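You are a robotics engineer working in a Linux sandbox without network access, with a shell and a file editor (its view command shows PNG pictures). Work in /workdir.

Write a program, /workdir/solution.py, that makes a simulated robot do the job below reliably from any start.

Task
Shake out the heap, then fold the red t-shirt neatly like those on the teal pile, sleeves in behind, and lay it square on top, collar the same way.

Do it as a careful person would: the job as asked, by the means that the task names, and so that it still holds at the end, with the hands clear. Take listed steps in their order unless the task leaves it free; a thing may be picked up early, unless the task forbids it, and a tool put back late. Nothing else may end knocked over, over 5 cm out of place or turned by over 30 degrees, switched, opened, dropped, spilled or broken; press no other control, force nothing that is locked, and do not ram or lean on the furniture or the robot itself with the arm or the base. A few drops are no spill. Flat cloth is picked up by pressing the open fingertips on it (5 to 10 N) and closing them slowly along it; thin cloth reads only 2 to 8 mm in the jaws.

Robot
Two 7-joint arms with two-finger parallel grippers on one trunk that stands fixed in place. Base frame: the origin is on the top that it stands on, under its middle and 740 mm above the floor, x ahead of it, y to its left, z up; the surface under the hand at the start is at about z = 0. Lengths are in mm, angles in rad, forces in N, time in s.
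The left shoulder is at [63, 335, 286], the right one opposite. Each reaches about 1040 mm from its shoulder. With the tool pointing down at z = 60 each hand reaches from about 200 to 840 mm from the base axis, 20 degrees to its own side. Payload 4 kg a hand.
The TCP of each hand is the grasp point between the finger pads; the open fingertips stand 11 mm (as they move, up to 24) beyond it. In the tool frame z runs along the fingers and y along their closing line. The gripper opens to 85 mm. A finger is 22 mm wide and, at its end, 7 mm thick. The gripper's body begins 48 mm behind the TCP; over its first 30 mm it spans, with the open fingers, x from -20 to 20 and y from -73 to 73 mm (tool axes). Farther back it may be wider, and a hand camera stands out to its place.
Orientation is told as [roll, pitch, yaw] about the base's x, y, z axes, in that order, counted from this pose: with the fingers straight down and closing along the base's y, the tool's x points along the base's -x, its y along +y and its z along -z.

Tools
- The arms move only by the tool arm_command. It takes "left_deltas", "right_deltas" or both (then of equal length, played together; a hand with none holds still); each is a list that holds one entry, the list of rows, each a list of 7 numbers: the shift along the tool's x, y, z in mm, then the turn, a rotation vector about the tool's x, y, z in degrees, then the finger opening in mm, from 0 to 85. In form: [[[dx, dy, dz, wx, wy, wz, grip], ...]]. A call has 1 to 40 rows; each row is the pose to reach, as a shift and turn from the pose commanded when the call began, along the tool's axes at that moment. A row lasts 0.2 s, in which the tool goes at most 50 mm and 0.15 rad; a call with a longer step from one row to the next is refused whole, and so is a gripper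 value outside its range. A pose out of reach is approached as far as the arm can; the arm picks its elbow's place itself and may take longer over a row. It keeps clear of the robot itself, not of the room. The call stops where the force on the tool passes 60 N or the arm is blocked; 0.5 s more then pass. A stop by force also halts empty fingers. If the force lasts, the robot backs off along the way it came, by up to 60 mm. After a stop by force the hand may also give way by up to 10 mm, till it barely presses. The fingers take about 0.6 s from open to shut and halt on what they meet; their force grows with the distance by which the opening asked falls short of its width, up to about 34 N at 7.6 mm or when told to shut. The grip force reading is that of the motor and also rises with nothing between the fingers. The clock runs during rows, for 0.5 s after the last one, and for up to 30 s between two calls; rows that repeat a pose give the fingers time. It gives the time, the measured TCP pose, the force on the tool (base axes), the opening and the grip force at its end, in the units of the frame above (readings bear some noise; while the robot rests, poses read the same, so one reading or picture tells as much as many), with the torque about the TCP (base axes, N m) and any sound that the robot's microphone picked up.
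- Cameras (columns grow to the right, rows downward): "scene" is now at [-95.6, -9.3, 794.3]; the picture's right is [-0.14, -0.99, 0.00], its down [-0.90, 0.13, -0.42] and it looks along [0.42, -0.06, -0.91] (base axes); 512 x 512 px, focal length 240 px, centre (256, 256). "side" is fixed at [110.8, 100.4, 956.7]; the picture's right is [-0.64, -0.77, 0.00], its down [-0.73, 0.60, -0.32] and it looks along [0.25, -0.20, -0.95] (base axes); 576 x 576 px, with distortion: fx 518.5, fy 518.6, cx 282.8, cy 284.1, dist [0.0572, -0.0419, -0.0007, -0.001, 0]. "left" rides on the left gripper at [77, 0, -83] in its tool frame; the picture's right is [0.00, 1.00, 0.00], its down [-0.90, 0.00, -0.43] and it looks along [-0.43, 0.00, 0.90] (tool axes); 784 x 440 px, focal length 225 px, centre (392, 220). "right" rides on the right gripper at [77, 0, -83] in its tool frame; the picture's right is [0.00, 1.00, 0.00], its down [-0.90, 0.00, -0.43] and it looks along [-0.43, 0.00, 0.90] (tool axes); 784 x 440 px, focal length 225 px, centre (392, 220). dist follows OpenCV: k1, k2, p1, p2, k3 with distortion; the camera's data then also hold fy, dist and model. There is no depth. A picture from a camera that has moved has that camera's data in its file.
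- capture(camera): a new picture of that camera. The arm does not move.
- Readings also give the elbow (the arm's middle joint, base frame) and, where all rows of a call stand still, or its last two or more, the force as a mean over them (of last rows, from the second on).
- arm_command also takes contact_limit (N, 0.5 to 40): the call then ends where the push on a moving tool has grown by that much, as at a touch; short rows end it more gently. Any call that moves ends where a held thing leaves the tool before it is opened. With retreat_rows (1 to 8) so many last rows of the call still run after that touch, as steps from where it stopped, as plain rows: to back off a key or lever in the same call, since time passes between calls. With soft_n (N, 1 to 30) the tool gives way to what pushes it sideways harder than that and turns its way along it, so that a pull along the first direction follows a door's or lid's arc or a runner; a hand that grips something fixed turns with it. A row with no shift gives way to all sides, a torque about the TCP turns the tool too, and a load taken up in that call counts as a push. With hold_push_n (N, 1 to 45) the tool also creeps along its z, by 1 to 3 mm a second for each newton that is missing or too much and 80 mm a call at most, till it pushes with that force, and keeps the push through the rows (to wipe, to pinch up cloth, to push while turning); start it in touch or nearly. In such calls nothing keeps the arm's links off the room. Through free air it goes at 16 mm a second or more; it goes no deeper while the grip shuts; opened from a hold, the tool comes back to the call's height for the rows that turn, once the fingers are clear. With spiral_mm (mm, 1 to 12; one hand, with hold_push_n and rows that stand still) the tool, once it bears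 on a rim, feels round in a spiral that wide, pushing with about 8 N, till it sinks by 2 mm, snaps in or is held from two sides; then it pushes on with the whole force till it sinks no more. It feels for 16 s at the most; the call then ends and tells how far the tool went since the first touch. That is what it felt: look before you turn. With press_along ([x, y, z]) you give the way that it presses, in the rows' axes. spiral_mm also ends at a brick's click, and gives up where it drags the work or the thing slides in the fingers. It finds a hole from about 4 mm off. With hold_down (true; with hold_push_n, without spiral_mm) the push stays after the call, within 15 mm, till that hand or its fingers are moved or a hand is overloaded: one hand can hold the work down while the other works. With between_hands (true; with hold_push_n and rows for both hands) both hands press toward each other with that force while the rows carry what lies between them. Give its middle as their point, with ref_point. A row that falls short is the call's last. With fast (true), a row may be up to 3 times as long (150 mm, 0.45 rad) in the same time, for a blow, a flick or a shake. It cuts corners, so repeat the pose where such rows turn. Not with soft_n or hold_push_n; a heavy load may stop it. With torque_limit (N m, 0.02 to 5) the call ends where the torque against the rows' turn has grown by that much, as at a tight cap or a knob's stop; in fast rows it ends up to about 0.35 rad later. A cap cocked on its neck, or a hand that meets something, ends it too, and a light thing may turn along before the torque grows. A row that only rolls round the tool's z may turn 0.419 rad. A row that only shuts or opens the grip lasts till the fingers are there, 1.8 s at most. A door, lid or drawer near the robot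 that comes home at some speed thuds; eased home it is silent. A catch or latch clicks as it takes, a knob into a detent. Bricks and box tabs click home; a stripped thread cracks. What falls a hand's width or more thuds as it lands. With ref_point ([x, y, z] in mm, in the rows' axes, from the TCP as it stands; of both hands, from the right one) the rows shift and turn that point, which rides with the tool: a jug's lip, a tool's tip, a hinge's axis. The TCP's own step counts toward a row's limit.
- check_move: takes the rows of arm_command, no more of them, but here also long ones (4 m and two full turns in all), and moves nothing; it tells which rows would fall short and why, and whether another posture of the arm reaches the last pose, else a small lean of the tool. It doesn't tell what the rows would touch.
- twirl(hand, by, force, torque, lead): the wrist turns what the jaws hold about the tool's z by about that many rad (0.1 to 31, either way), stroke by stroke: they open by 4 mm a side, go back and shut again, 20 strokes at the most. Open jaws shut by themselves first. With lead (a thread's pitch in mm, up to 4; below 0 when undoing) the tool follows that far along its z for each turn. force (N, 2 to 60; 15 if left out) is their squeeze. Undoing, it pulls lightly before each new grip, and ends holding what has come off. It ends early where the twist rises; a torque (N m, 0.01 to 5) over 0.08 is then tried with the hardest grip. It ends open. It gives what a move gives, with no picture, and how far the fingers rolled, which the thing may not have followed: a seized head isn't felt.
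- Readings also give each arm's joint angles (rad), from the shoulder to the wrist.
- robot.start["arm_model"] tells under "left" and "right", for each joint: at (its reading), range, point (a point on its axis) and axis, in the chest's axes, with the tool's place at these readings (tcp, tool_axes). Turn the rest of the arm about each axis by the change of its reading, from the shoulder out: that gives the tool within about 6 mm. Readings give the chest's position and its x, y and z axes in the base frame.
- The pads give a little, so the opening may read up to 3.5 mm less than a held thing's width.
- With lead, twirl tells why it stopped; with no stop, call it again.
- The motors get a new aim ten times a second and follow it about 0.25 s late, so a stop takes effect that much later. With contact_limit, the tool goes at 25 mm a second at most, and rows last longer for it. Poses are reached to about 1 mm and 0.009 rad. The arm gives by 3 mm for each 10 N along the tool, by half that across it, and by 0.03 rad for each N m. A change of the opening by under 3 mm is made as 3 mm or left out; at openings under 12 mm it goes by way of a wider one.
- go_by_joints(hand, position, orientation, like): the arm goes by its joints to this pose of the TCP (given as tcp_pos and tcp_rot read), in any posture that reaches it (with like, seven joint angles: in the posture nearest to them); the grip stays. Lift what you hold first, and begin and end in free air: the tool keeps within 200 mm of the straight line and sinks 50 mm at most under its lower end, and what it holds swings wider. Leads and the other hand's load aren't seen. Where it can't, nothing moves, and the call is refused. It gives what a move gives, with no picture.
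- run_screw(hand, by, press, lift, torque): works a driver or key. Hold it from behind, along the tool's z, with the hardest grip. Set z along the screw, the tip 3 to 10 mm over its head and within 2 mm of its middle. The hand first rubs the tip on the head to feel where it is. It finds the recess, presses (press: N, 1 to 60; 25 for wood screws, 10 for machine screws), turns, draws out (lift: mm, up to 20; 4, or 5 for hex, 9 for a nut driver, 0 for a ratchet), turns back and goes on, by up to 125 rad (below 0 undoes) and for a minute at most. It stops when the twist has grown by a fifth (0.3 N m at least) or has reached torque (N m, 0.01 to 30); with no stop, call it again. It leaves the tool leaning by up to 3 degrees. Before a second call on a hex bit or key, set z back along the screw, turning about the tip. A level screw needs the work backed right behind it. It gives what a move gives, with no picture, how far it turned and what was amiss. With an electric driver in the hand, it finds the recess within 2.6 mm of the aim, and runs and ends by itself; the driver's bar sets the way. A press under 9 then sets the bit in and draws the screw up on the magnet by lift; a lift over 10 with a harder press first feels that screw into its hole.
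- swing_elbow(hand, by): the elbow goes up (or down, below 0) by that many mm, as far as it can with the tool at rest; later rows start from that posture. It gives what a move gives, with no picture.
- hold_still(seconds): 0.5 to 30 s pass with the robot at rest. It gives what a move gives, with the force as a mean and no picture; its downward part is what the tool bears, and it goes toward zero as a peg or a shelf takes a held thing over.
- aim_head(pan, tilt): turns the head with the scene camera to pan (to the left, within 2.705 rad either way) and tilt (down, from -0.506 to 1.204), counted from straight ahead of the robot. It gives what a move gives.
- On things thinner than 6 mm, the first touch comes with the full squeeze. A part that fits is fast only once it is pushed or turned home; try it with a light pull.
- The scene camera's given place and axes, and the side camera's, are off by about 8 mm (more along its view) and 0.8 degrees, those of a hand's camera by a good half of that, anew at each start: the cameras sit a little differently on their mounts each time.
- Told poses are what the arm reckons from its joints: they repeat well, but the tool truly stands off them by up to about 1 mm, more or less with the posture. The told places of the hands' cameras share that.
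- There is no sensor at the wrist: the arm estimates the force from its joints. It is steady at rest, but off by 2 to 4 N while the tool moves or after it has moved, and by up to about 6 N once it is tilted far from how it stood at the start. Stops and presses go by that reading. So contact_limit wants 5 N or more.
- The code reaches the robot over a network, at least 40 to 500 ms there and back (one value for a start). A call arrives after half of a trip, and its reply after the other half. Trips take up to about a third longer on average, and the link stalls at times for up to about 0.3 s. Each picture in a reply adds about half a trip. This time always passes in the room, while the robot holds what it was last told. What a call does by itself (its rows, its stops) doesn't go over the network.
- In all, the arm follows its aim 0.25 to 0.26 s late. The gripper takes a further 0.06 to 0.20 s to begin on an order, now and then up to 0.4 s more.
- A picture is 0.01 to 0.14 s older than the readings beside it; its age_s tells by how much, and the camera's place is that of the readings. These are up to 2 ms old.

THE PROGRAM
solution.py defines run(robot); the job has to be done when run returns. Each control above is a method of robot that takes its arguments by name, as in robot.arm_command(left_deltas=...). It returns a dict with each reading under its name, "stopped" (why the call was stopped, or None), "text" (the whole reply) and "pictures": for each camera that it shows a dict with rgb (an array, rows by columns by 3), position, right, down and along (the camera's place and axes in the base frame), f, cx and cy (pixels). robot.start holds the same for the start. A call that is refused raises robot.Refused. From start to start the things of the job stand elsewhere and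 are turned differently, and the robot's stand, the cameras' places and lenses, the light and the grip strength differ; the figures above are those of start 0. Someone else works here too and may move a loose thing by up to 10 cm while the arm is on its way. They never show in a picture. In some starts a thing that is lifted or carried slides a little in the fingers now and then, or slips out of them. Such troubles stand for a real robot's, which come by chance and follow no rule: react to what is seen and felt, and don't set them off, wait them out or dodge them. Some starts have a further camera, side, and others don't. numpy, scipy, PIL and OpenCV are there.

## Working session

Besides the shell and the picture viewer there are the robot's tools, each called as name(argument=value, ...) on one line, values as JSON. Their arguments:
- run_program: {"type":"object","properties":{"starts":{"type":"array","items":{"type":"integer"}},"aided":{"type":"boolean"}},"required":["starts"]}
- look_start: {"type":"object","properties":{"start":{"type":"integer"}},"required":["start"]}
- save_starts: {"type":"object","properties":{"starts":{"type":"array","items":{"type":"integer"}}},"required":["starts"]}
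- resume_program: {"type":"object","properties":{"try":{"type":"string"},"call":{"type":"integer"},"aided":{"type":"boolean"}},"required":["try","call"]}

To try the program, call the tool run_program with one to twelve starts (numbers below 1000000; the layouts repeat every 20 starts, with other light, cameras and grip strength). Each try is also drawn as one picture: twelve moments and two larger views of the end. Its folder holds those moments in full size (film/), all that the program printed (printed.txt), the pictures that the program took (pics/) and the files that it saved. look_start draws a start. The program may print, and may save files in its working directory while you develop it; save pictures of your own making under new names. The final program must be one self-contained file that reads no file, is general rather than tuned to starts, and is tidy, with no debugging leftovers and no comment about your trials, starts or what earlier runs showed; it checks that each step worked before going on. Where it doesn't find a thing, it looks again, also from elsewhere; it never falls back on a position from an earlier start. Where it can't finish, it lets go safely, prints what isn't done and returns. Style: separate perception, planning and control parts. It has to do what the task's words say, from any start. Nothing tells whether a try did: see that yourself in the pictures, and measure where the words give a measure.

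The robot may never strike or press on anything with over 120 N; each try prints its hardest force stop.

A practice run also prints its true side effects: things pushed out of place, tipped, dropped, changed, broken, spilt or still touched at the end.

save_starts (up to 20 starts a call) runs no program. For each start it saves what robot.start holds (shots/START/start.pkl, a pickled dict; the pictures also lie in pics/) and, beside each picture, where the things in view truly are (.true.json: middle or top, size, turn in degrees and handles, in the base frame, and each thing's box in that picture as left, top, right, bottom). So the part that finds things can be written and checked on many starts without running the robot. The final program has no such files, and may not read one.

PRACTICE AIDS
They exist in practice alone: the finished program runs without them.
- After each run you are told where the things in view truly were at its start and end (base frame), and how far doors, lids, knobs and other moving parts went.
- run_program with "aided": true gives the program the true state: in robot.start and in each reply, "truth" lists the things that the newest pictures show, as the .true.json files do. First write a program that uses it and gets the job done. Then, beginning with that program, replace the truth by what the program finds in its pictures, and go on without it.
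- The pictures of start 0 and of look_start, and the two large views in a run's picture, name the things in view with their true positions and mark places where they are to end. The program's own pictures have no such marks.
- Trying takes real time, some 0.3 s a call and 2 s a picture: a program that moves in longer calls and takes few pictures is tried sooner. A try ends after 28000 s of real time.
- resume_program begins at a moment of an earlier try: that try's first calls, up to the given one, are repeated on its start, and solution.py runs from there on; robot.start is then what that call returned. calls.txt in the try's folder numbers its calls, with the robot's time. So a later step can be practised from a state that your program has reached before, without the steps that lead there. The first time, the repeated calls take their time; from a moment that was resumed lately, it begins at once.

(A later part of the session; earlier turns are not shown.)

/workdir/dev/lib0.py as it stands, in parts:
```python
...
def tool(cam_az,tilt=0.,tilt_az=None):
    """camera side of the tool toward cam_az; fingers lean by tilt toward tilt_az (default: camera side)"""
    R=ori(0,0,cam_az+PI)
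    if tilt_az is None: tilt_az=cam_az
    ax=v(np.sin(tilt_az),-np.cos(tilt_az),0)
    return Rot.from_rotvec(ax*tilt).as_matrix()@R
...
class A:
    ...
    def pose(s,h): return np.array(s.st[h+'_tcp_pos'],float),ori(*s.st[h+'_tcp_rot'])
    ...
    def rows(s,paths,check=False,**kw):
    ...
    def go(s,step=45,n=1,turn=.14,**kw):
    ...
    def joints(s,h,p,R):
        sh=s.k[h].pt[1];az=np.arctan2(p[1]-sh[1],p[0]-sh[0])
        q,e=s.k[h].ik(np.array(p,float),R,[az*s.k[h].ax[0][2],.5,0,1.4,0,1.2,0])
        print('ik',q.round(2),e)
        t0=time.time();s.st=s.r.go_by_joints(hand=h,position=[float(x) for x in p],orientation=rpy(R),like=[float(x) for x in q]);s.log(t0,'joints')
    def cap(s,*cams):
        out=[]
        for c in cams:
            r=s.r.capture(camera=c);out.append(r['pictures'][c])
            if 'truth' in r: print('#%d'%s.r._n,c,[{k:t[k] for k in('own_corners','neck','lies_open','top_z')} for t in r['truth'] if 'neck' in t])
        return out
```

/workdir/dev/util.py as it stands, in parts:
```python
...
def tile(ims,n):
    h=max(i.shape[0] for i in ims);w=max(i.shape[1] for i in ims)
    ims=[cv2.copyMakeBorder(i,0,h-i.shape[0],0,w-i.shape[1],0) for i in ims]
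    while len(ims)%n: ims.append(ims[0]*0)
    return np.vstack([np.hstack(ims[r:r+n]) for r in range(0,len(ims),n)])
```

View /workdir/runs/004_start0/film.png

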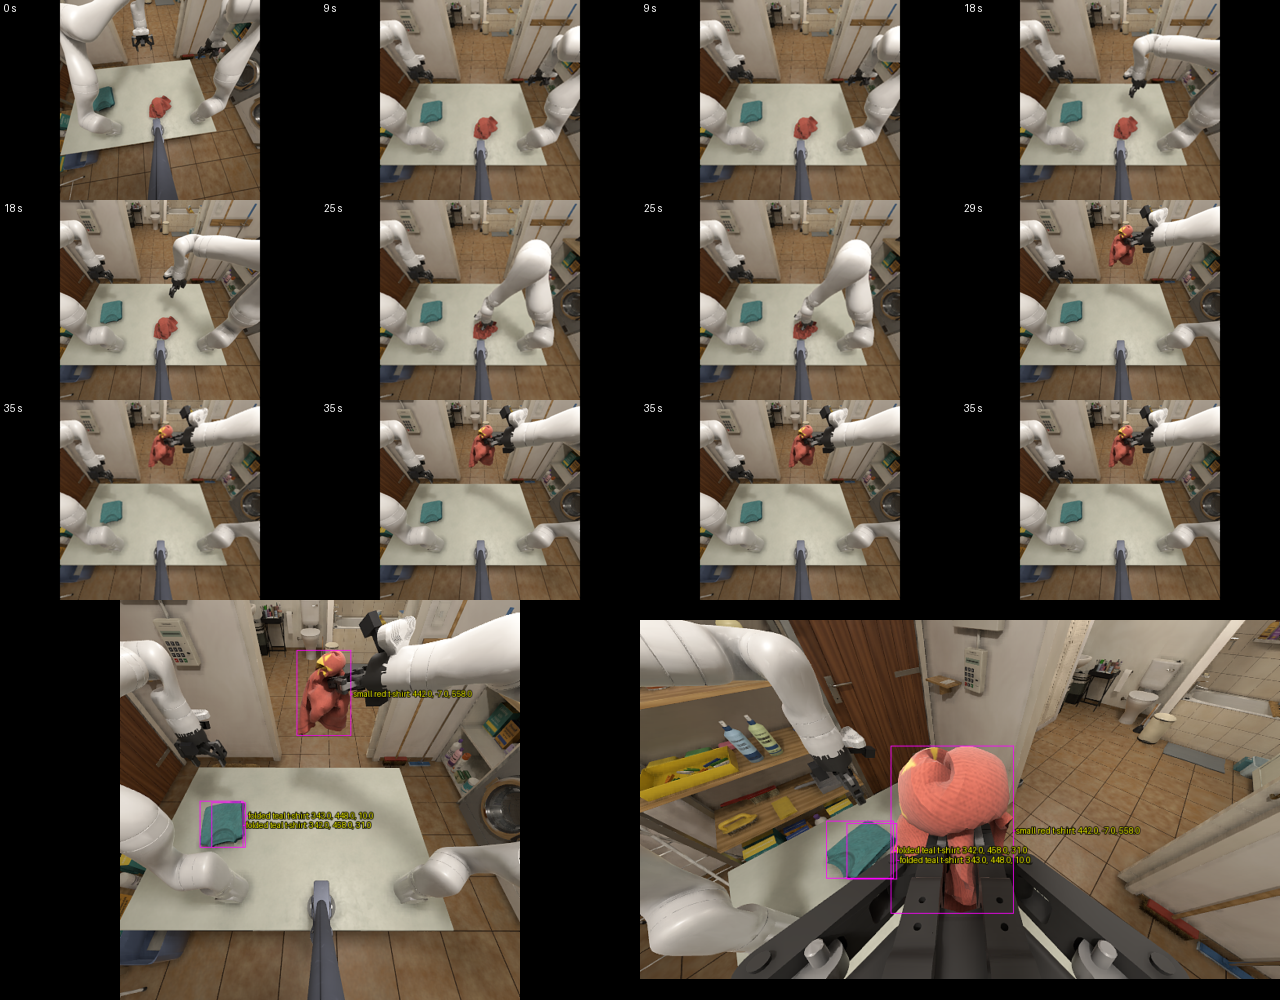

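```bash
cd /workdir; ps aux | head -20; uptime; cat runs/004*/calls.txt
```

```text
USER       PID %CPU %MEM    VSZ   RSS TTY      STAT START   TIME COMMAND
root         1  0.3  0.3  66720 14232 ?        S<Ll 18:26   0:04 /process_api --firecracker-init --addr 0.0.0.0:2024 --max-ws-buffer-size 32768 --block-local-connections --log-vsock-port 5002 --control-vsock-port 5001 --listen-vsock-port 2024 --tcp-readiness-only --auth-required
root         2  0.0  0.0      0     0 ?        S    18:26   0:00 [kthreadd]
root         3  0.0  0.0      0     0 ?        S    18:26   0:00 [pool_workqueue_release]
root         4  0.0  0.0      0     0 ?        I<   18:26   0:00 [kworker/R-rcu_gp]
root         5  0.0  0.0      0     0 ?        I<   18:26   0:00 [kworker/R-sync_wq]
root         6  0.0  0.0      0     0 ?        I<   18:26   0:00 [kworker/R-kvfree_rcu_reclaim]
root         7  0.0  0.0      0     0 ?        I<   18:26   0:00 [kworker/R-slub_flushwq]
root         8  0.0  0.0      0     0 ?        I<   18:26   0:00 [kworker/R-netns]
root         9  0.0  0.0      0     0 ?        I    18:26   0:00 [kworker/0:0-virtio_vsock]
root        10  0.0  0.0      0     0 ?        I<   18:26   0:00 [kworker/0:0H-kblockd]
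root        12  0.0  0.0      0     0 ?        I    18:26   0:00 [kworker/u8:0-events_unbound]
root        13  0.0  0.0      0     0 ?        I<   18:26   0:00 [kworker/R-mm_percpu_wq]
root        14  0.0  0.0      0     0 ?        S    18:26   0:00 [ksoftirqd/0]
root        15  0.0  0.0      0     0 ?        I    18:26   0:00 [rcu_preempt]
root        16  0.0  0.0      0     0 ?        S    18:26   0:00 [rcu_exp_par_gp_kthread_worker/0]
root        17  0.0  0.0      0     0 ?        S    18:26   0:00 [rcu_exp_gp_kthread_worker]
root        18  0.0  0.0      0     0 ?        S    18:26   0:00 [migration/0]
root        19  0.0  0.0      0     0 ?        I<   18:26   0:00 [kworker/R-vmap_drain]
root        20  0.0  0.0      0     0 ?        I<   18:26   0:00 [kworker/R-vmap_drain_helpers]
 18:44:26 up 17 min,  0 users,  load average: 0.00, 0.00, 0.00
1 1.3 s aim_head
2 8.8 s go_by_joints
3 18.0 s go_by_joints
4 18.1 s capture
5 18.3 s capture
6 20.3 s arm_command
7 21.5 s arm_command
8 24.5 s arm_command
9 26.2 s arm_command
10 28.6 s arm_command
11 28.7 s capture
12 28.9 s capture
13 29.1 s capture
14 29.3 s check_move
15 34.5 s arm_command
16 34.6 s capture
17 34.8 s capture
18 35.0 s capture
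```

```bash
cd /workdir; cat >> dev/lib0.py <<'EOF'
def start_no(): return int(os.getcwd().split('start')[-1].split('_')[0])
def shirt(st): return [t for t in st['truth'] if 'neck' in t][0]
def tips(w): return 24-13*(max(w-10,0)/75)**2
EOF
cat > solution.py <<'EOF'
import sys; sys.path.insert(0,'/workdir/dev')
from lib0 import *
def run(robot):
    print('begin',time.time())
    a=A(robot);n=start_no()
    t=shirt(robot.start)
    robot.aim_head(pan=0,tilt=0.95)
    a.joints('left',v(420,400,330),tool(0))
    a.joints('right',v(350,-100,300),tool(1.0))
    c=np.array(t['centre'][:2])
    if n==0: p=np.array(t['own_corners'][2][:2])
    elif n==20: p=np.array(t['neck'][:2])
    elif n==40: p=np.array(t['corners'][0][:2])
    else: p=np.array(t['corners'][3][:2])
    u=(c-p)/np.linalg.norm(c-p);p=p+u*18
    az=np.arctan2(u[1],u[0])
    az=(az-.9+PI/2)%PI-PI/2+.9
    a.go(right=(v(*p,80),tool(az),35))
    a.cap('right')
    a.go(right=(v(*p,27),))
    P,R=a.pose('right')
    a.rows({'right':[(P,R,g) for g in (35,35,35,28,21,14,0,0)]},hold_push_n=7)
    a.go(right=(v(p[0]+50,p[1],250),))
    a.go(right=(v(420,-40,700),tool(.8,1.5)))
    a.cap('scene','left','side')
    p,R=a.pose('right')
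    path=[(p+v(0,0,d),R,0) for d in [100,100,-40,-40,100,100,-40,-40,0]]
    a.rows({'right':path},fast=True)
    a.cap('scene','left','side')
    print('end',time.time())
EOF
```

```text
(no output)
```

run_program(starts=[0,20,40,60], aided=true)

```text
start 0: the program ran to its end; ended at 40 s after 16 calls; force stops 0; side effects: child tee is still touched; picture: runs/005_start0/film.png
truly, at the start (base frame, mm): small red t-shirt middle [196.0, -40.0, 33.0], its own corners (two of the hem, then the upper outer ends) [[121.0, -44.0, 2.0], [182.0, -39.0, 2.0], [236.0, -142.0, 1.0], [141.0, 30.0, 1.0]], the middle of its top edge [279.0, -53.0, 9.0], 19% lying open
truly, at the end (base frame, mm): small red t-shirt middle [452.0, -11.0, 460.0], its own corners (two of the hem, then the upper outer ends) [[408.0, -64.0, 240.0], [490.0, -58.0, 387.0], [436.0, -24.0, 687.0], [465.0, 39.0, 276.0]], the middle of its top edge [384.0, 13.0, 515.0], 9% lying open; folded teal t-shirt middle [342.0, 458.0, 31.0], turned 103.0 degrees; folded teal t-shirt middle [343.0, 448.0, 10.0], turned 101.0 degrees
, 27.0] [-0.005, 0.004, -1.194] F [1.1, -1.4, 0.9] w 35.1 0.7 q [0.799, 0.545, -0.091, 2.438, 0.248, 0.169, 0.826]
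#8 rows 8 real 62.4 clk 28.6 None
    left [420.6, 399.8, 330.0] [-0.005, 0.001, 3.138] F [-0.5, -2.3, -0.3] w 85.2 0.0 q [-0.138, 0.138, 0.061, 1.635, -0.005, 1.367, 0.204]
    right [229.0, -125.2, 26.7] [-0.002, -0.002, -1.189] F [-1.5, -1.9, 8.2] w 3.9 7.0 q [0.819, 0.545, -0.079, 2.44, 0.255, 0.166, 0.817]
#9 rows 6 real 14.8 clk 30.4 None
    left [420.7, 399.8, 330.0] [-0.005, 0.001, 3.138] F [-0.5, -2.4, -0.4] w 85.2 0.0 q [-0.138, 0.138, 0.061, 1.635, -0.003, 1.367, 0.204]
    right [279.2, -126.3, 247.2] [0.0, 0.0, -1.192] F [0.4, -0.1, -0.6] w 3.9 5.8 q [0.466, 0.065, -0.295, 2.004, 0.021, 1.077, 1.182]
#10 rows 13 real 23.5 clk 33.6 None
    left [420.6, 399.8, 330.0] [-0.005, 0.001, 3.138] F [-0.6, -2.3, -0.5] w 85.2 0.0 q [-0.138, 0.138, 0.061, 1.635, -0.003, 1.367, 0.204]
    right [420.6, -39.8, 700.3] [-0.065, 1.494, -2.402] F [-3.2, 2.1, -0.8] w 3.6 4.7 q [0.276, -0.363, -0.08, 1.791, -1.161, 0.499, 1.112]
#11 scene [{'own_corners': [[401.0, -13.0, 240.0], [472.0, -65.0, 388.0], [435.0, -25.0, 687.0], [503.0, 35.0, 280.0]], 'neck': [406.0, 45.0, 516.0], 'lies_open': 0.1, 'top_z': 721.0}]
#12 left [{'own_corners': [[391.0, -39.0, 241.0], [482.0, -63.0, 388.0], [435.0, -24.0, 687.0], [481.0, 37.0, 277.0]], 'neck': [392.0, 31.0, 516.0], 'lies_open': 0.1, 'top_z': 721.0}]
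#13 side [{'own_corners': [[386.0, -65.0, 244.0], [481.0, -60.0, 387.0], [435.0, -24.0, 687.0], [453.0, 36.0, 275.0]], 'neck': [379.0, 12.0, 517.0], 'lies_open': 0.09, 'top_z': 721.0}]
#14 rows 9 real 25.9 clk 39.0 None
    left [420.6, 399.8, 330.1] [-0.005, 0.001, 3.138] F [-0.6, -2.4, -0.4] w 85.2 0.1 q [-0.138, 0.138, 0.061, 1.635, -0.003, 1.367, 0.204]
    right [421.7, -39.5, 699.7] [-0.033, 1.496, -2.37] F [-4.1, 0.1, -1.7] w 3.6 4.5 q [0.119, -0.367, -0.162, 1.789, -1.253, 0.567, 1.175]
#15 scene [{'own_corners': [[406.0, -62.0, 240.0], [488.0, -58.0, 387.0], [436.0, -24.0, 687.0], [466.0, 39.0, 276.0]], 'neck': [384.0, 11.0, 515.0], 'lies_open': 0.09, 'top_z': 721.0}]
#16 left [{'own_corners': [[409.0, -64.0, 240.0], [490.0, -58.0, 388.0], [436.0, -24.0, 687.0], [466.0, 38.0, 276.0]], 'neck': [384.0, 10.0, 515.0], 'lies_open': 0.09, 'top_z': 721.0}]
#17 side [{'own_corners': [[408.0, -65.0, 240.0], [491.0, -57.0, 387.0], [436.0, -24.0, 687.0], [466.0, 39.0, 276.0]], 'neck': [384.0, 12.0, 515.0], 'lies_open': 0.09, 'top_z': 721.0}]
end 1798397280.209601

start 20: the program ran to its end; ended at 37 s after 16 calls; force stops 0; side effects: child tee is still touched; picture: runs/005_start20/film.png
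truly, at the start (base frame, mm): small red t-shirt middle [196.0, -40.0, 33.0], its own corners (two of the hem, then the upper outer ends) [[121.0, -44.0, 2.0], [182.0, -39.0, 2.0], [236.0, -142.0, 1.0], [141.0, 30.0, 1.0]], the middle of its top edge [279.0, -53.0, 9.0], 19% lying open
truly, at the end (base frame, mm): small red t-shirt middle [433.0, -24.0, 559.0], its own corners (two of the hem, then the upper outer ends) [[369.0, -70.0, 363.0], [473.0, -72.0, 545.0], [476.0, -69.0, 620.0], [479.0, 24.0, 406.0]], the middle of its top edge [503.0, -5.0, 653.0], 11% lying open; folded teal t-shirt middle [342.0, 458.0, 31.0], turned 103.0 degrees; folded teal t-shirt middle [343.0, 448.0, 10.0], turned 101.0 degrees
right [262.0, -49.8, 31.1] [-0.002, 0.002, 2.99] F [1.1, 1.4, 11.9] w 35.6 1.3 q [1.005, 0.592, 0.082, 2.194, -0.129, 0.36, -0.967]
#8 rows 8 real 77.7 clk 28.2 None
    left [419.8, 399.6, 330.2] [0.0, -0.004, 3.142] F [-0.8, -2.0, -1.1] w 85.2 0.0 q [-0.187, 0.141, 0.009, 1.63, 0.0, 1.372, 0.195]
    right [261.8, -50.1, 33.2] [-0.003, 0.005, 2.995] F [0.0, -0.2, 7.2] w 4.4 10.4 q [1.007, 0.583, 0.084, 2.199, -0.126, 0.358, -0.965]
#9 rows 5 real 15.6 clk 29.8 None
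    left [419.8, 399.6, 330.2] [-0.002, -0.004, 3.142] F [-0.8, -2.0, -1.0] w 85.2 0.0 q [-0.187, 0.141, 0.009, 1.63, 0.0, 1.374, 0.195]
    right [311.6, -50.1, 248.4] [-0.007, 0.005, 2.995] F [-0.6, 2.3, -0.9] w 4.0 9.9 q [0.96, 0.216, 0.152, 1.812, -0.037, 1.105, -0.941]
#10 rows 13 real 23.2 clk 33.1 None
    left [419.8, 399.6, 330.3] [-0.002, -0.002, 3.142] F [-0.8, -1.9, -0.9] w 85.2 0.1 q [-0.187, 0.141, 0.009, 1.63, 0.0, 1.372, 0.195]
    right [422.1, -38.9, 700.1] [0.0, 1.496, -2.346] F [0.4, -0.5, 0.5] w 3.6 8.2 q [1.309, -0.449, 0.414, 1.803, 0.574, 0.278, -0.391]
#11 scene [{'own_corners': [[375.0, -71.0, 367.0], [474.0, -70.0, 545.0], [478.0, -67.0, 620.0], [482.0, 27.0, 408.0]], 'neck': [503.0, -3.0, 655.0], 'lies_open': 0.11, 'top_z': 712.0}]
#12 left [{'own_corners': [[364.0, -73.0, 368.0], [473.0, -69.0, 544.0], [478.0, -66.0, 619.0], [476.0, 23.0, 406.0]], 'neck': [502.0, -2.0, 655.0], 'lies_open': 0.11, 'top_z': 712.0}]
#13 side [{'own_corners': [[359.0, -71.0, 368.0], [472.0, -66.0, 543.0], [478.0, -65.0, 619.0], [480.0, 25.0, 407.0]], 'neck': [503.0, -2.0, 655.0], 'lies_open': 0.11, 'top_z': 712.0}]
#14 rows 9 real 22.7 clk 37.0 None
    left [419.8, 399.5, 330.3] [-0.002, -0.002, 3.142] F [-0.6, -2.1, -1.2] w 85.2 0.1 q [-0.187, 0.141, 0.009, 1.63, 0.0, 1.372, 0.195]
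    right [422.3, -39.2, 699.6] [-0.016, 1.494, -2.363] F [0.8, 0.0, 0.5] w 3.6 8.9 q [1.342, -0.456, 0.426, 1.803, 0.641, 0.29, -0.449]
#15 scene [{'own_corners': [[367.0, -69.0, 364.0], [471.0, -74.0, 545.0], [476.0, -68.0, 619.0], [474.0, 26.0, 406.0]], 'neck': [502.0, -4.0, 653.0], 'lies_open': 0.11, 'top_z': 713.0}]
#16 left [{'own_corners': [[368.0, -67.0, 364.0], [474.0, -71.0, 545.0], [476.0, -69.0, 620.0], [472.0, 23.0, 405.0]], 'neck': [503.0, -3.0, 653.0], 'lies_open': 0.11, 'top_z': 712.0}]
#17 side [{'own_corners': [[370.0, -69.0, 363.0], [472.0, -73.0, 544.0], [475.0, -69.0, 619.0], [477.0, 24.0, 406.0]], 'neck': [503.0, -4.0, 653.0], 'lies_open': 0.11, 'top_z': 712.0}]
end 1798397299.5486448

start 40: the program ran to its end; ended at 45 s after 16 calls; force stops 0; side effects: child tee is still touched; picture: runs/005_start40/film.png
truly, at the start (base frame, mm): small red t-shirt middle [196.0, -40.0, 33.0], its own corners (two of the hem, then the upper outer ends) [[121.0, -44.0, 2.0], [182.0, -39.0, 2.0], [236.0, -142.0, 1.0], [141.0, 30.0, 1.0]], the middle of its top edge [279.0, -53.0, 9.0], 19% lying open
truly, at the end (base frame, mm): small red t-shirt middle [434.0, -18.0, 476.0], its own corners (two of the hem, then the upper outer ends) [[479.0, -61.0, 418.0], [415.0, 22.0, 256.0], [425.0, -2.0, 279.0], [469.0, -19.0, 672.0]], the middle of its top edge [444.0, -70.0, 487.0], 11% lying open; folded teal t-shirt middle [342.0, 458.0, 31.0], turned 103.0 degrees; folded teal t-shirt middle [343.0, 448.0, 10.0], turned 101.0 degrees
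368, 0.201]
    right [151.3, 40.6, 28.9] [0.003, -0.002, -1.058] F [1.6, -2.2, 7.6] w 35.6 0.1 q [1.159, 0.656, -0.236, 2.068, 0.34, 0.454, 0.426]
#8 rows 8 real 70.6 clk 29.0 None
    left [420.0, 400.0, 329.8] [-0.003, 0.0, 3.14] F [0.6, -0.5, 1.3] w 85.1 0.0 q [-0.161, 0.138, 0.038, 1.634, -0.003, 1.368, 0.201]
    right [150.5, 41.1, 29.5] [0.005, 0.0, -1.054] F [-0.9, -3.2, 8.5] w 4.0 5.2 q [1.162, 0.654, -0.236, 2.07, 0.344, 0.45, 0.426]
#9 rows 6 real 20.4 clk 31.3 None
    left [420.0, 400.0, 329.8] [-0.003, 0.0, 3.14] F [0.6, -0.5, 1.3] w 85.1 0.0 q [-0.161, 0.138, 0.038, 1.634, -0.003, 1.368, 0.201]
    right [201.3, 39.1, 248.1] [0.008, 0.004, -1.056] F [0.2, -1.6, 0.1] w 3.6 5.4 q [0.873, 0.293, -0.428, 1.74, 0.136, 1.127, 0.744]
#10 rows 14 real 24.1 clk 35.2 None
    left [420.0, 400.0, 329.8] [-0.003, 0.0, 3.14] F [0.6, -0.6, 1.3] w 85.1 0.1 q [-0.161, 0.138, 0.038, 1.634, -0.003, 1.368, 0.201]
    right [421.1, -37.9, 701.3] [0.07, 1.489, -2.272] F [-0.7, -0.3, -1.3] w 3.6 4.8 q [0.52, -0.363, 0.04, 1.784, -0.941, 0.393, 0.949]
#11 scene [{'own_corners': [[475.0, -59.0, 417.0], [400.0, 27.0, 258.0], [414.0, 2.0, 281.0], [468.0, -17.0, 673.0]], 'neck': [445.0, -73.0, 488.0], 'lies_open': 0.11, 'top_z': 699.0}]
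#12 left [{'own_corners': [[486.0, -57.0, 418.0], [420.0, 18.0, 256.0], [432.0, -9.0, 280.0], [469.0, -17.0, 674.0]], 'neck': [453.0, -73.0, 488.0], 'lies_open': 0.1, 'top_z': 699.0}]
#13 side [{'own_corners': [[478.0, -61.0, 418.0], [413.0, 25.0, 257.0], [425.0, 2.0, 280.0], [469.0, -18.0, 674.0]], 'neck': [447.0, -74.0, 488.0], 'lies_open': 0.11, 'top_z': 699.0}]
#14 rows 9 real 27.7 clk 42.3 None
    left [420.0, 400.1, 329.9] [-0.003, 0.0, 3.14] F [0.6, -0.6, 1.3] w 85.1 0.1 q [-0.161, 0.138, 0.038, 1.634, -0.003, 1.368, 0.201]
    right [420.9, -38.3, 699.7] [0.0, 1.494, -2.342] F [-1.1, -2.1, 0.2] w 3.6 4.9 q [0.527, -0.365, 0.045, 1.792, -0.958, 0.384, 0.963]
#15 scene [{'own_corners': [[478.0, -61.0, 418.0], [415.0, 23.0, 256.0], [426.0, -2.0, 280.0], [469.0, -19.0, 672.0]], 'neck': [443.0, -70.0, 487.0], 'lies_open': 0.11, 'top_z': 699.0}]
#16 left [{'own_corners': [[479.0, -61.0, 418.0], [415.0, 23.0, 256.0], [425.0, -2.0, 279.0], [469.0, -19.0, 672.0]], 'neck': [444.0, -70.0, 487.0], 'lies_open': 0.11, 'top_z': 699.0}]
#17 side [{'own_corners': [[479.0, -61.0, 418.0], [415.0, 22.0, 256.0], [425.0, -2.0, 279.0], [469.0, -19.0, 672.0]], 'neck': [444.0, -70.0, 487.0], 'lies_open': 0.11, 'top_z': 699.0}]
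end 1798397324.8404913

start 60: the program ran to its end; ended at 39 s after 16 calls; force stops 0; side effects: child tee is still touched; picture: runs/005_start60/film.png
truly, at the start (base frame, mm): small red t-shirt middle [196.0, -40.0, 33.0], its own corners (two of the hem, then the upper outer ends) [[121.0, -44.0, 2.0], [182.0, -39.0, 2.0], [236.0, -142.0, 1.0], [141.0, 30.0, 1.0]], the middle of its top edge [279.0, -53.0, 9.0], 19% lying open
truly, at the end (base frame, mm): small red t-shirt middle [432.0, -22.0, 509.0], its own corners (two of the hem, then the upper outer ends) [[379.0, -49.0, 258.0], [432.0, -108.0, 411.0], [478.0, 10.0, 709.0], [482.0, 17.0, 397.0]], the middle of its top edge [479.0, -8.0, 650.0], 9% lying open; folded teal t-shirt middle [342.0, 458.0, 31.0], turned 103.0 degrees; folded teal t-shirt middle [343.0, 448.0, 10.0], turned 101.0 degrees
37, 0.206]
    right [267.3, -89.5, 29.1] [-0.004, -0.001, 2.529] F [0.3, 2.2, 7.2] w 35.7 0.3 q [0.946, 0.569, 0.122, 2.288, -0.237, 0.291, -1.227]
#8 rows 8 real 72.0 clk 27.3 None
    left [419.7, 400.0, 330.2] [0.002, 0.0, 3.136] F [0.2, -0.1, -1.0] w 85.3 0.0 q [-0.173, 0.14, 0.026, 1.634, -0.005, 1.37, 0.206]
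    right [267.7, -89.7, 29.0] [-0.004, -0.003, 2.527] F [1.8, 0.4, 7.5] w 7.6 5.9 q [0.941, 0.571, 0.12, 2.286, -0.239, 0.293, -1.225]
#9 rows 6 real 18.1 clk 29.2 None
    left [419.7, 399.9, 330.1] [0.002, 0.0, 3.136] F [0.4, 0.0, -1.1] w 85.3 0.1 q [-0.173, 0.14, 0.026, 1.632, -0.005, 1.37, 0.206]
    right [317.2, -89.9, 248.0] [-0.002, -0.003, 2.529] F [0.5, 1.6, -1.3] w 6.1 2.4 q [0.974, 0.169, 0.271, 1.88, -0.054, 1.1, -1.295]
#10 rows 15 real 25.7 clk 33.0 None
    left [419.7, 400.0, 330.2] [0.002, 0.0, 3.136] F [0.5, -0.1, -1.0] w 85.3 0.0 q [-0.173, 0.14, 0.026, 1.634, -0.005, 1.37, 0.206]
    right [419.9, -39.2, 700.7] [0.031, 1.499, -2.313] F [-0.9, 1.6, -2.1] w 6.1 2.6 q [1.452, -0.483, 0.457, 1.808, 0.86, 0.337, -0.635]
#11 scene [{'own_corners': [[380.0, -57.0, 263.0], [433.0, -114.0, 415.0], [483.0, 1.0, 714.0], [485.0, 11.0, 399.0]], 'neck': [480.0, -10.0, 652.0], 'lies_open': 0.09, 'top_z': 729.0}]
#12 left [{'own_corners': [[373.0, -60.0, 263.0], [447.0, -102.0, 413.0], [483.0, 1.0, 714.0], [483.0, 13.0, 398.0]], 'neck': [480.0, -9.0, 651.0], 'lies_open': 0.1, 'top_z': 728.0}]
#13 side [{'own_corners': [[381.0, -52.0, 262.0], [451.0, -99.0, 413.0], [483.0, 2.0, 714.0], [484.0, 17.0, 399.0]], 'neck': [480.0, -9.0, 651.0], 'lies_open': 0.09, 'top_z': 728.0}]
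#14 rows 9 real 24.3 clk 37.7 None
    left [419.7, 399.9, 330.2] [0.0, 0.0, 3.136] F [0.4, -0.3, -0.8] w 85.3 0.0 q [-0.173, 0.14, 0.026, 1.634, -0.005, 1.37, 0.206]
    right [419.9, -39.5, 699.6] [0.019, 1.497, -2.325] F [-1.3, 2.8, -2.3] w 6.1 2.3 q [1.491, -0.494, 0.469, 1.81, 0.922, 0.358, -0.684]
#15 scene [{'own_corners': [[378.0, -52.0, 259.0], [431.0, -109.0, 412.0], [478.0, 11.0, 709.0], [481.0, 14.0, 397.0]], 'neck': [479.0, -8.0, 650.0], 'lies_open': 0.09, 'top_z': 726.0}]
#16 left [{'own_corners': [[378.0, -50.0, 258.0], [434.0, -108.0, 412.0], [478.0, 11.0, 709.0], [481.0, 15.0, 397.0]], 'neck': [479.0, -8.0, 650.0], 'lies_open': 0.09, 'top_z': 726.0}]
#17 side [{'own_corners': [[379.0, -49.0, 258.0], [433.0, -108.0, 411.0], [478.0, 11.0, 709.0], [482.0, 16.0, 397.0]], 'neck': [479.0, -8.0, 650.0], 'lies_open': 0.09, 'top_z': 726.0}]
end 1798397300.4502227
```

```bash
cd /workdir; grep -E "^(begin|end|#.*rows|    !|    right)" runs/00[5-8]*/printed.txt | cut -c1-170
```

```text
runs/005_start0/printed.txt:begin 1798397118.9685118
runs/005_start0/printed.txt:    right [464.1, -438.9, 257.4] [0.0, 0.0, 0.0] F [-0.1, -0.1, 0.1] w 85.2 0.0 q [0.302, 0.365, 0.789, 1.674, -0.272, 1.216, -2.594]
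runs/005_start0/printed.txt:    right [349.7, -100.3, 300.0] [0.0, 0.002, -2.147] F [0.4, -1.5, -0.2] w 85.2 0.1 q [0.604, 0.166, -0.075, 1.702, 0.012, 1.274, 0.314]
runs/005_start0/printed.txt:#5 rows 7 real 2.3 clk 20.0 None
runs/005_start0/printed.txt:    right [229.7, -126.1, 80.4] [-0.004, 0.002, -1.19] F [0.6, -1.0, -0.3] w 35.1 0.1 q [0.712, 0.365, -0.195, 2.391, 0.173, 0.4, 0.897]
runs/005_start0/printed.txt:#7 rows 2 real 3.8 clk 21.2 None
runs/005_start0/printed.txt:    right [229.2, -125.5, 27.0] [-0.005, 0.004, -1.194] F [1.1, -1.4, 0.9] w 35.1 0.7 q [0.799, 0.545, -0.091, 2.438, 0.248, 0.169, 0.826]
runs/005_start0/printed.txt:#8 rows 8 real 62.4 clk 28.6 None
runs/005_start0/printed.txt:    right [229.0, -125.2, 26.7] [-0.002, -0.002, -1.189] F [-1.5, -1.9, 8.2] w 3.9 7.0 q [0.819, 0.545, -0.079, 2.44, 0.255, 0.166, 0.817]
runs/005_start0/printed.txt:#9 rows 6 real 14.8 clk 30.4 None
runs/005_start0/printed.txt:    right [279.2, -126.3, 247.2] [0.0, 0.0, -1.192] F [0.4, -0.1, -0.6] w 3.9 5.8 q [0.466, 0.065, -0.295, 2.004, 0.021, 1.077, 1.182]
runs/005_start0/printed.txt:#10 rows 13 real 23.5 clk 33.6 None
runs/005_start0/printed.txt:    right [420.6, -39.8, 700.3] [-0.065, 1.494, -2.402] F [-3.2, 2.1, -0.8] w 3.6 4.7 q [0.276, -0.363, -0.08, 1.791, -1.161, 0.499, 1.112]
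runs/005_start0/printed.txt:#14 rows 9 real 25.9 clk 39.0 None
runs/005_start0/printed.txt:    right [421.7, -39.5, 699.7] [-0.033, 1.496, -2.37] F [-4.1, 0.1, -1.7] w 3.6 4.5 q [0.119, -0.367, -0.162, 1.789, -1.253, 0.567, 1.175]
runs/005_start0/printed.txt:end 1798397280.209601
runs/005_start20/printed.txt:begin 1798397121.207842
runs/005_start20/printed.txt:    right [439.8, -413.8, 280.2] [0.0, 0.0, 0.0] F [0.0, -0.1, -0.4] w 85.2 0.0 q [0.744, 0.496, 1.447, 1.723, -0.503, 1.379, -2.351]
runs/005_start20/printed.txt:    right [349.6, -100.2, 300.1] [0.0, -0.004, -2.147] F [2.6, 1.9, -0.3] w 85.2 0.0 q [0.705, 0.166, 0.042, 1.7, -0.005, 1.278, 0.335]
runs/005_start20/printed.txt:#5 rows 9 real 5.0 clk 19.5 None
runs/005_start20/printed.txt:    right [261.3, -50.5, 80.0] [-0.002, 0.002, 2.99] F [0.7, 0.2, -0.3] w 34.8 0.0 q [1.028, 0.461, 0.113, 2.164, -0.101, 0.518, -0.993]
runs/005_start20/printed.txt:#7 rows 2 real 7.6 clk 20.6 None
runs/005_start20/printed.txt:    right [262.0, -49.8, 31.1] [-0.002, 0.002, 2.99] F [1.1, 1.4, 11.9] w 35.6 1.3 q [1.005, 0.592, 0.082, 2.194, -0.129, 0.36, -0.967]
runs/005_start20/printed.txt:#8 rows 8 real 77.7 clk 28.2 None
runs/005_start20/printed.txt:    right [261.8, -50.1, 33.2] [-0.003, 0.005, 2.995] F [0.0, -0.2, 7.2] w 4.4 10.4 q [1.007, 0.583, 0.084, 2.199, -0.126, 0.358, -0.965]
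runs/005_start20/printed.txt:#9 rows 5 real 15.6 clk 29.8 None
runs/005_start20/printed.txt:    right [311.6, -50.1, 248.4] [-0.007, 0.005, 2.995] F [-0.6, 2.3, -0.9] w 4.0 9.9 q [0.96, 0.216, 0.152, 1.812, -0.037, 1.105, -0.941]
runs/005_start20/printed.txt:#10 rows 13 real 23.2 clk 33.1 None
runs/005_start20/printed.txt:    right [422.1, -38.9, 700.1] [0.0, 1.496, -2.346] F [0.4, -0.5, 0.5] w 3.6 8.2 q [1.309, -0.449, 0.414, 1.803, 0.574, 0.278, -0.391]
runs/005_start20/printed.txt:#14 rows 9 real 22.7 clk 37.0 None
runs/005_start20/printed.txt:    right [422.3, -39.2, 699.6] [-0.016, 1.494, -2.363] F [0.8, 0.0, 0.5] w 3.6 8.9 q [1.342, -0.456, 0.426, 1.803, 0.641, 0.29, -0.449]
runs/005_start20/printed.txt:end 1798397299.5486448
runs/005_start40/printed.txt:begin 1798397121.0170448
runs/005_start40/printed.txt:    right [424.4, -340.3, 268.4] [0.0, -0.002, -0.002] F [-0.1, 0.2, -0.1] w 85.1 0.0 q [2.094, -0.761, 1.405, 1.82, 0.75, 1.501, 2.327]
runs/005_start40/printed.txt:    right [350.7, -99.8, 299.9] [-0.002, -0.004, -2.141] F [0.5, -1.8, 2.4] w 85.1 0.1 q [0.658, 0.169, -0.01, 1.695, 0.002, 1.281, 0.332]
runs/005_start40/printed.txt:#5 rows 8 real 6.7 clk 19.4 None
runs/005_start40/printed.txt:    right [150.6, 40.4, 79.7] [0.005, -0.002, -1.058] F [0.7, -1.6, 0.3] w 35.3 0.0 q [1.114, 0.543, -0.298, 2.035, 0.281, 0.6, 0.48]
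runs/005_start40/printed.txt:#7 rows 2 real 10.8 clk 21.4 None
runs/005_start40/printed.txt:    right [151.3, 40.6, 28.9] [0.003, -0.002, -1.058] F [1.6, -2.2, 7.6] w 35.6 0.1 q [1.159, 0.656, -0.236, 2.068, 0.34, 0.454, 0.426]
runs/005_start40/printed.txt:#8 rows 8 real 70.6 clk 29.0 None
runs/005_start40/printed.txt:    right [150.5, 41.1, 29.5] [0.005, 0.0, -1.054] F [-0.9, -3.2, 8.5] w 4.0 5.2 q [1.162, 0.654, -0.236, 2.07, 0.344, 0.45, 0.426]
runs/005_start40/printed.txt:#9 rows 6 real 20.4 clk 31.3 None
runs/005_start40/printed.txt:    right [201.3, 39.1, 248.1] [0.008, 0.004, -1.056] F [0.2, -1.6, 0.1] w 3.6 5.4 q [0.873, 0.293, -0.428, 1.74, 0.136, 1.127, 0.744]
runs/005_start40/printed.txt:#10 rows 14 real 24.1 clk 35.2 None
runs/005_start40/printed.txt:    right [421.1, -37.9, 701.3] [0.07, 1.489, -2.272] F [-0.7, -0.3, -1.3] w 3.6 4.8 q [0.52, -0.363, 0.04, 1.784, -0.941, 0.393, 0.949]
runs/005_start40/printed.txt:#14 rows 9 real 27.7 clk 42.3 None
runs/005_start40/printed.txt:    right [420.9, -38.3, 699.7] [0.0, 1.494, -2.342] F [-1.1, -2.1, 0.2] w 3.6 4.9 q [0.527, -0.365, 0.045, 1.792, -0.958, 0.384, 0.963]
runs/005_start40/printed.txt:end 1798397324.8404913
runs/005_start60/printed.txt:begin 1798397122.2367766
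runs/005_start60/printed.txt:    right [365.8, -279.3, 332.2] [0.002, 0.0, -0.002] F [0.0, 0.1, -0.1] w 85.3 0.1 q [2.0, -0.52, 1.258, 1.799, 0.494, 1.522, 2.33]
runs/005_start60/printed.txt:    right [350.0, -100.2, 300.2] [0.002, 0.0, -2.145] F [1.0, 0.6, 1.4] w 85.3 0.1 q [0.684, 0.164, 0.019, 1.7, -0.002, 1.278, 0.333]
runs/005_start60/printed.txt:#5 rows 12 real 4.5 clk 18.7 None
runs/005_start60/printed.txt:    right [266.7, -91.0, 79.6] [0.002, 0.003, 2.526] F [1.7, 1.9, 0.5] w 35.7 0.1 q [1.018, 0.426, 0.206, 2.25, -0.175, 0.482, -1.29]
runs/005_start60/printed.txt:#7 rows 2 real 5.3 clk 20.0 None
runs/005_start60/printed.txt:    right [267.3, -89.5, 29.1] [-0.004, -0.001, 2.529] F [0.3, 2.2, 7.2] w 35.7 0.3 q [0.946, 0.569, 0.122, 2.288, -0.237, 0.291, -1.227]
runs/005_start60/printed.txt:#8 rows 8 real 72.0 clk 27.3 None
runs/005_start60/printed.txt:    right [267.7, -89.7, 29.0] [-0.004, -0.003, 2.527] F [1.8, 0.4, 7.5] w 7.6 5.9 q [0.941, 0.571, 0.12, 2.286, -0.239, 0.293, -1.225]
runs/005_start60/printed.txt:#9 rows 6 real 18.1 clk 29.2 None
runs/005_start60/printed.txt:    right [317.2, -89.9, 248.0] [-0.002, -0.003, 2.529] F [0.5, 1.6, -1.3] w 6.1 2.4 q [0.974, 0.169, 0.271, 1.88, -0.054, 1.1, -1.295]
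runs/005_start60/printed.txt:#10 rows 15 real 25.7 clk 33.0 None
runs/005_start60/printed.txt:    right [419.9, -39.2, 700.7] [0.031, 1.499, -2.313] F [-0.9, 1.6, -2.1] w 6.1 2.6 q [1.452, -0.483, 0.457, 1.808, 0.86, 0.337, -0.635]
runs/005_start60/printed.txt:#14 rows 9 real 24.3 clk 37.7 None
runs/005_start60/printed.txt:    right [419.9, -39.5, 699.6] [0.019, 1.497, -2.325] F [-1.3, 2.8, -2.3] w 6.1 2.3 q [1.491, -0.494, 0.469, 1.81, 0.922, 0.358, -0.684]
runs/005_start60/printed.txt:end 1798397300.4502227
```

```bash
cd /workdir; python3 -c "
import sys;sys.path.insert(0,'dev')
from util import *
ims=[]
for n in (0,20,40,60):
    ims.append(cv2.resize(cv2.imread(f'runs/005_start{n}/pics/015_scene.png')[0:300,130:430],(480,480),interpolation=cv2.INTER_CUBIC))
for n in (0,20,40,60):
    ims.append(cv2.resize(cv2.imread(f'runs/005_start{n}/pics/006_right.png')[0:440,172:612],(480,480)))
cv2.imwrite('tmp/o.jpg',tile(ims,4))
"
```

```text
[ WARN:0@0.014] global loadsave.cpp:275 findDecoder imread_('runs/005_start0/pics/015_scene.png'): can't open/read file: check file path/integrity
Traceback (most recent call last):
  File "<string>", line 6, in <module>
    ims.append(cv2.resize(cv2.imread(f'runs/005_start{n}/pics/015_scene.png')[0:300,130:430],(480,480),interpolation=cv2.INTER_CUBIC))
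                          ~~~~~~~~~~~~~~~~~~~~~~~~~~~~~~~~~~~~~~~~~~~~~~~~~~~^^^^^^^^^^^^^^^
TypeError: 'NoneType' object is not subscriptable
```

View /workdir/tmp/o.jpg

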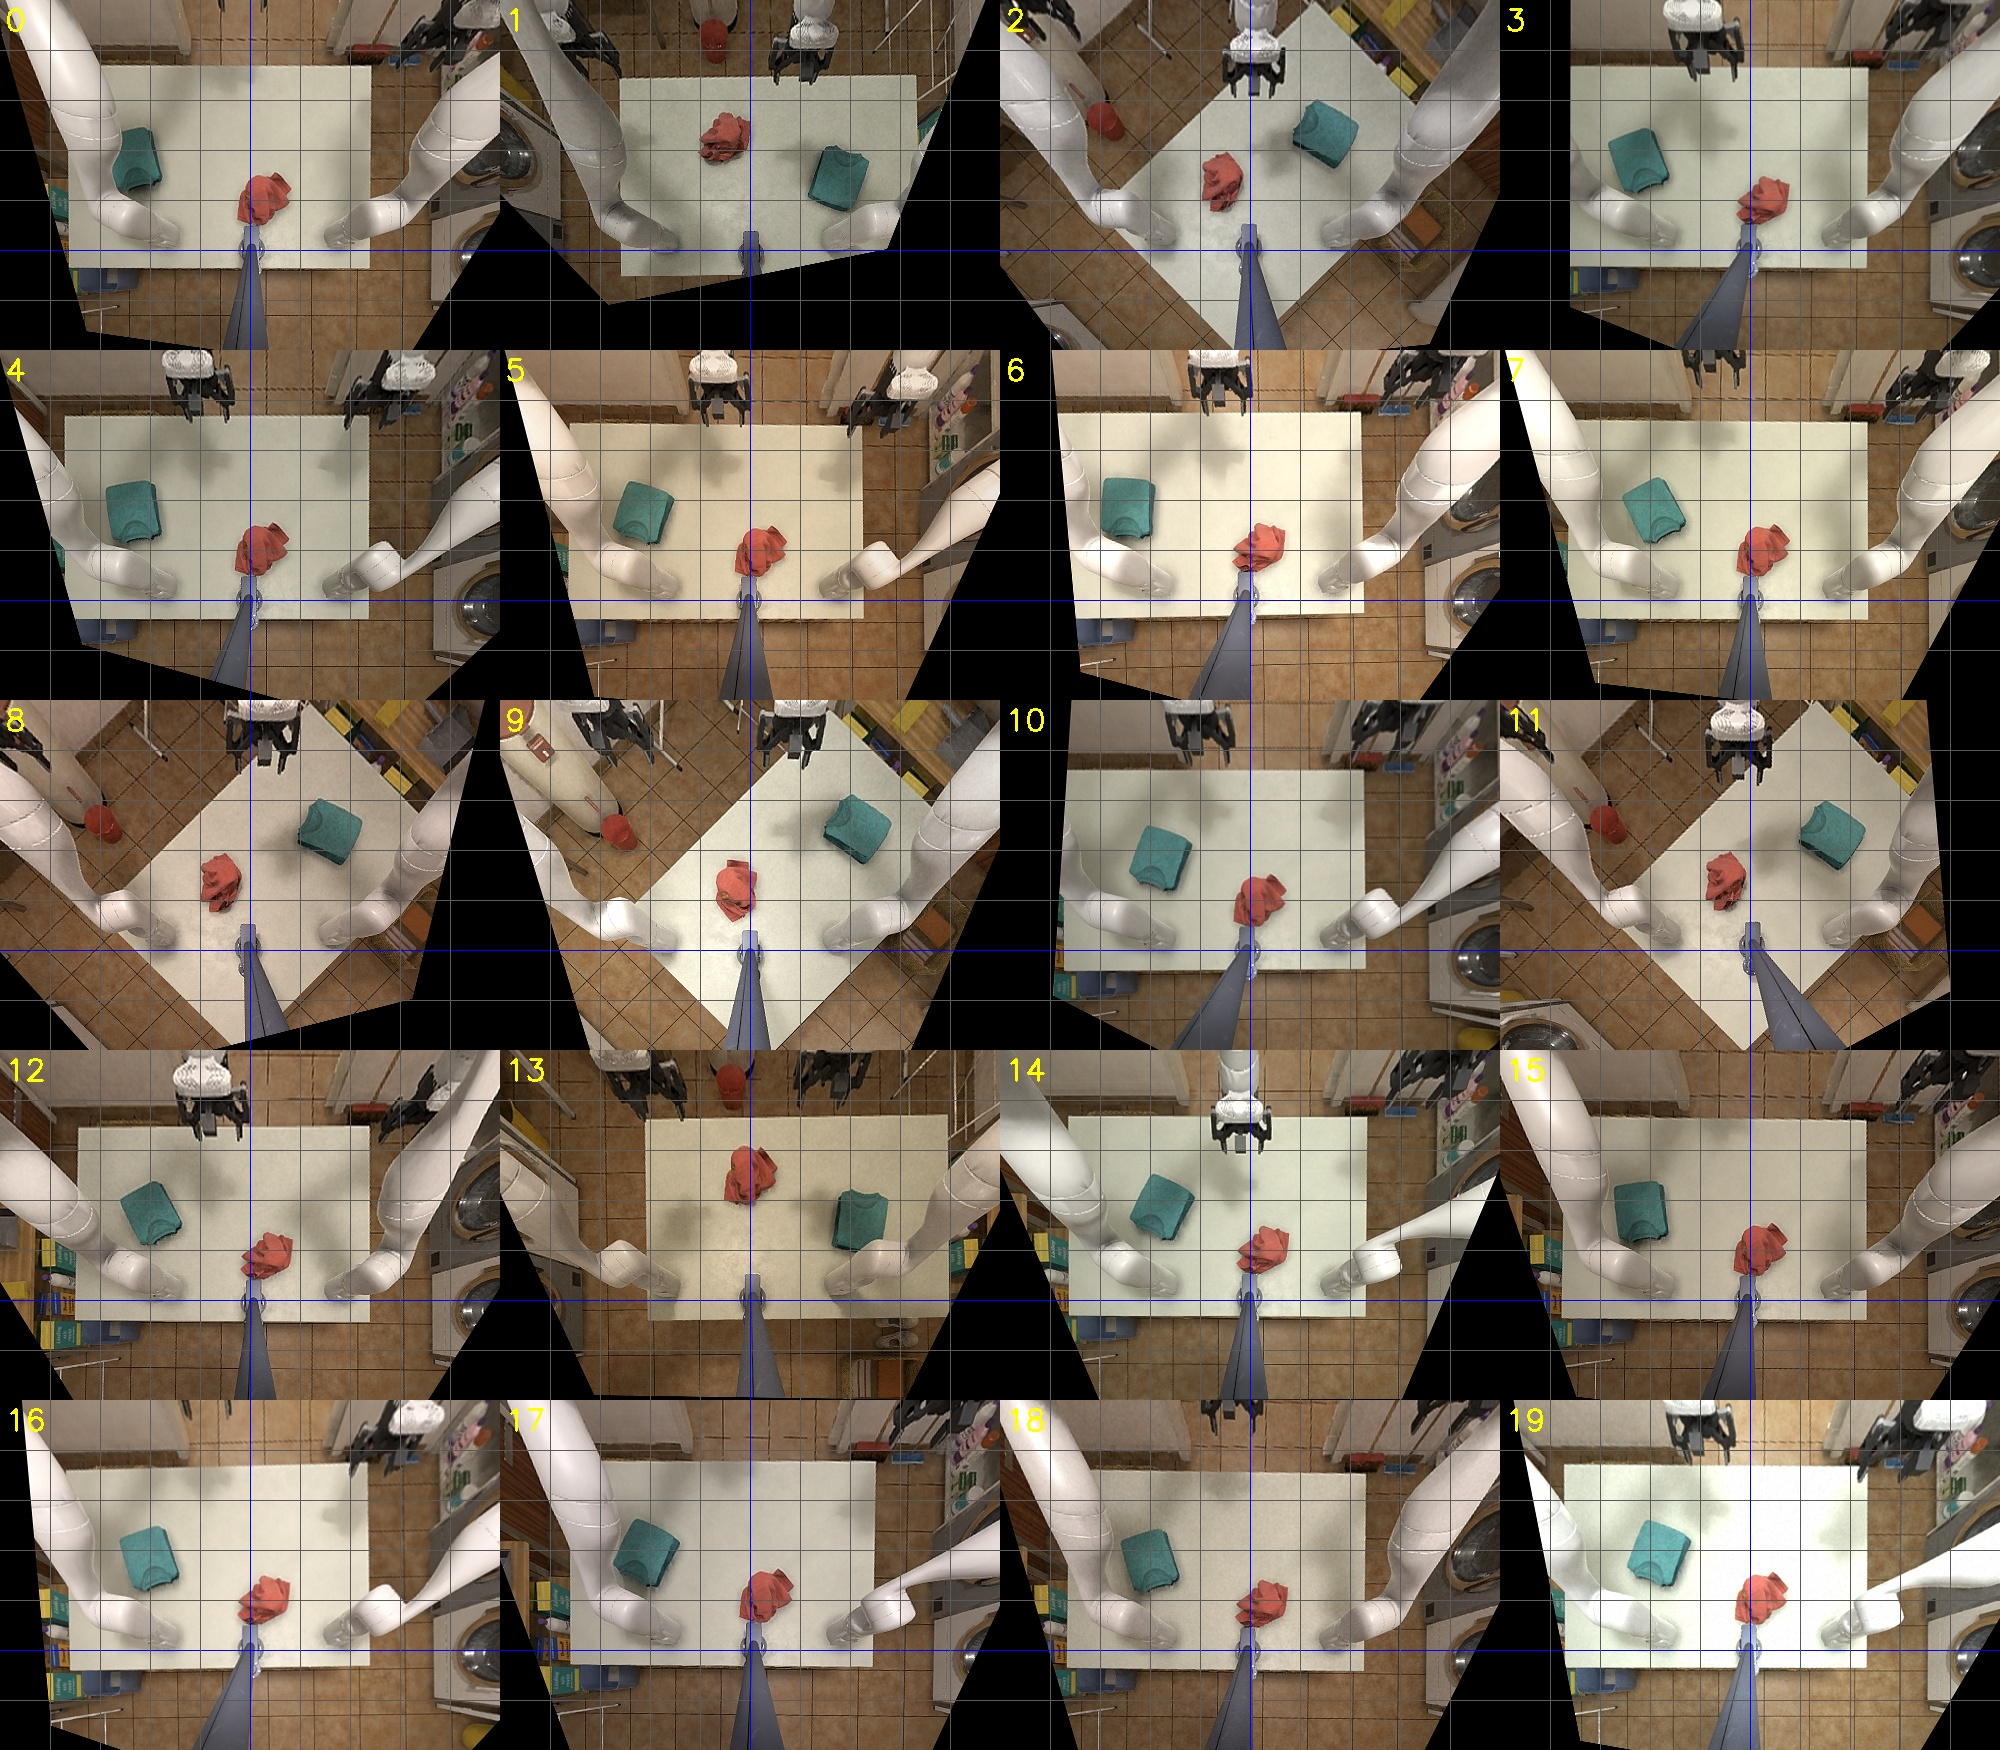

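```bash
cd /workdir; ls runs/005_start0/pics | grep png | tr '\n' ' '; python3 -c "
import sys;sys.path.insert(0,'dev')
from util import *
ims=[]
for n in (0,20,40,60):
    ims.append(cv2.resize(cv2.imread(sorted(glob.glob(f'runs/005_start{n}/pics/*_scene.png'))[-1])[0:300,130:430],(400,400),interpolation=cv2.INTER_CUBIC))
for n in (0,20,40,60):
    ims.append(cv2.resize(cv2.imread(sorted(glob.glob(f'runs/005_start{n}/pics/*_right.png'))[-1])[0:440,172:612],(400,400)))
cv2.imwrite('tmp/o2.jpg',tile(ims,4))
"
```

```text
000_left.png 000_right.png 000_scene.png 000_side.png 007_right.png 014_scene.png 015_left.png 016_side.png 019_scene.png 020_left.png 021_side.png 
```

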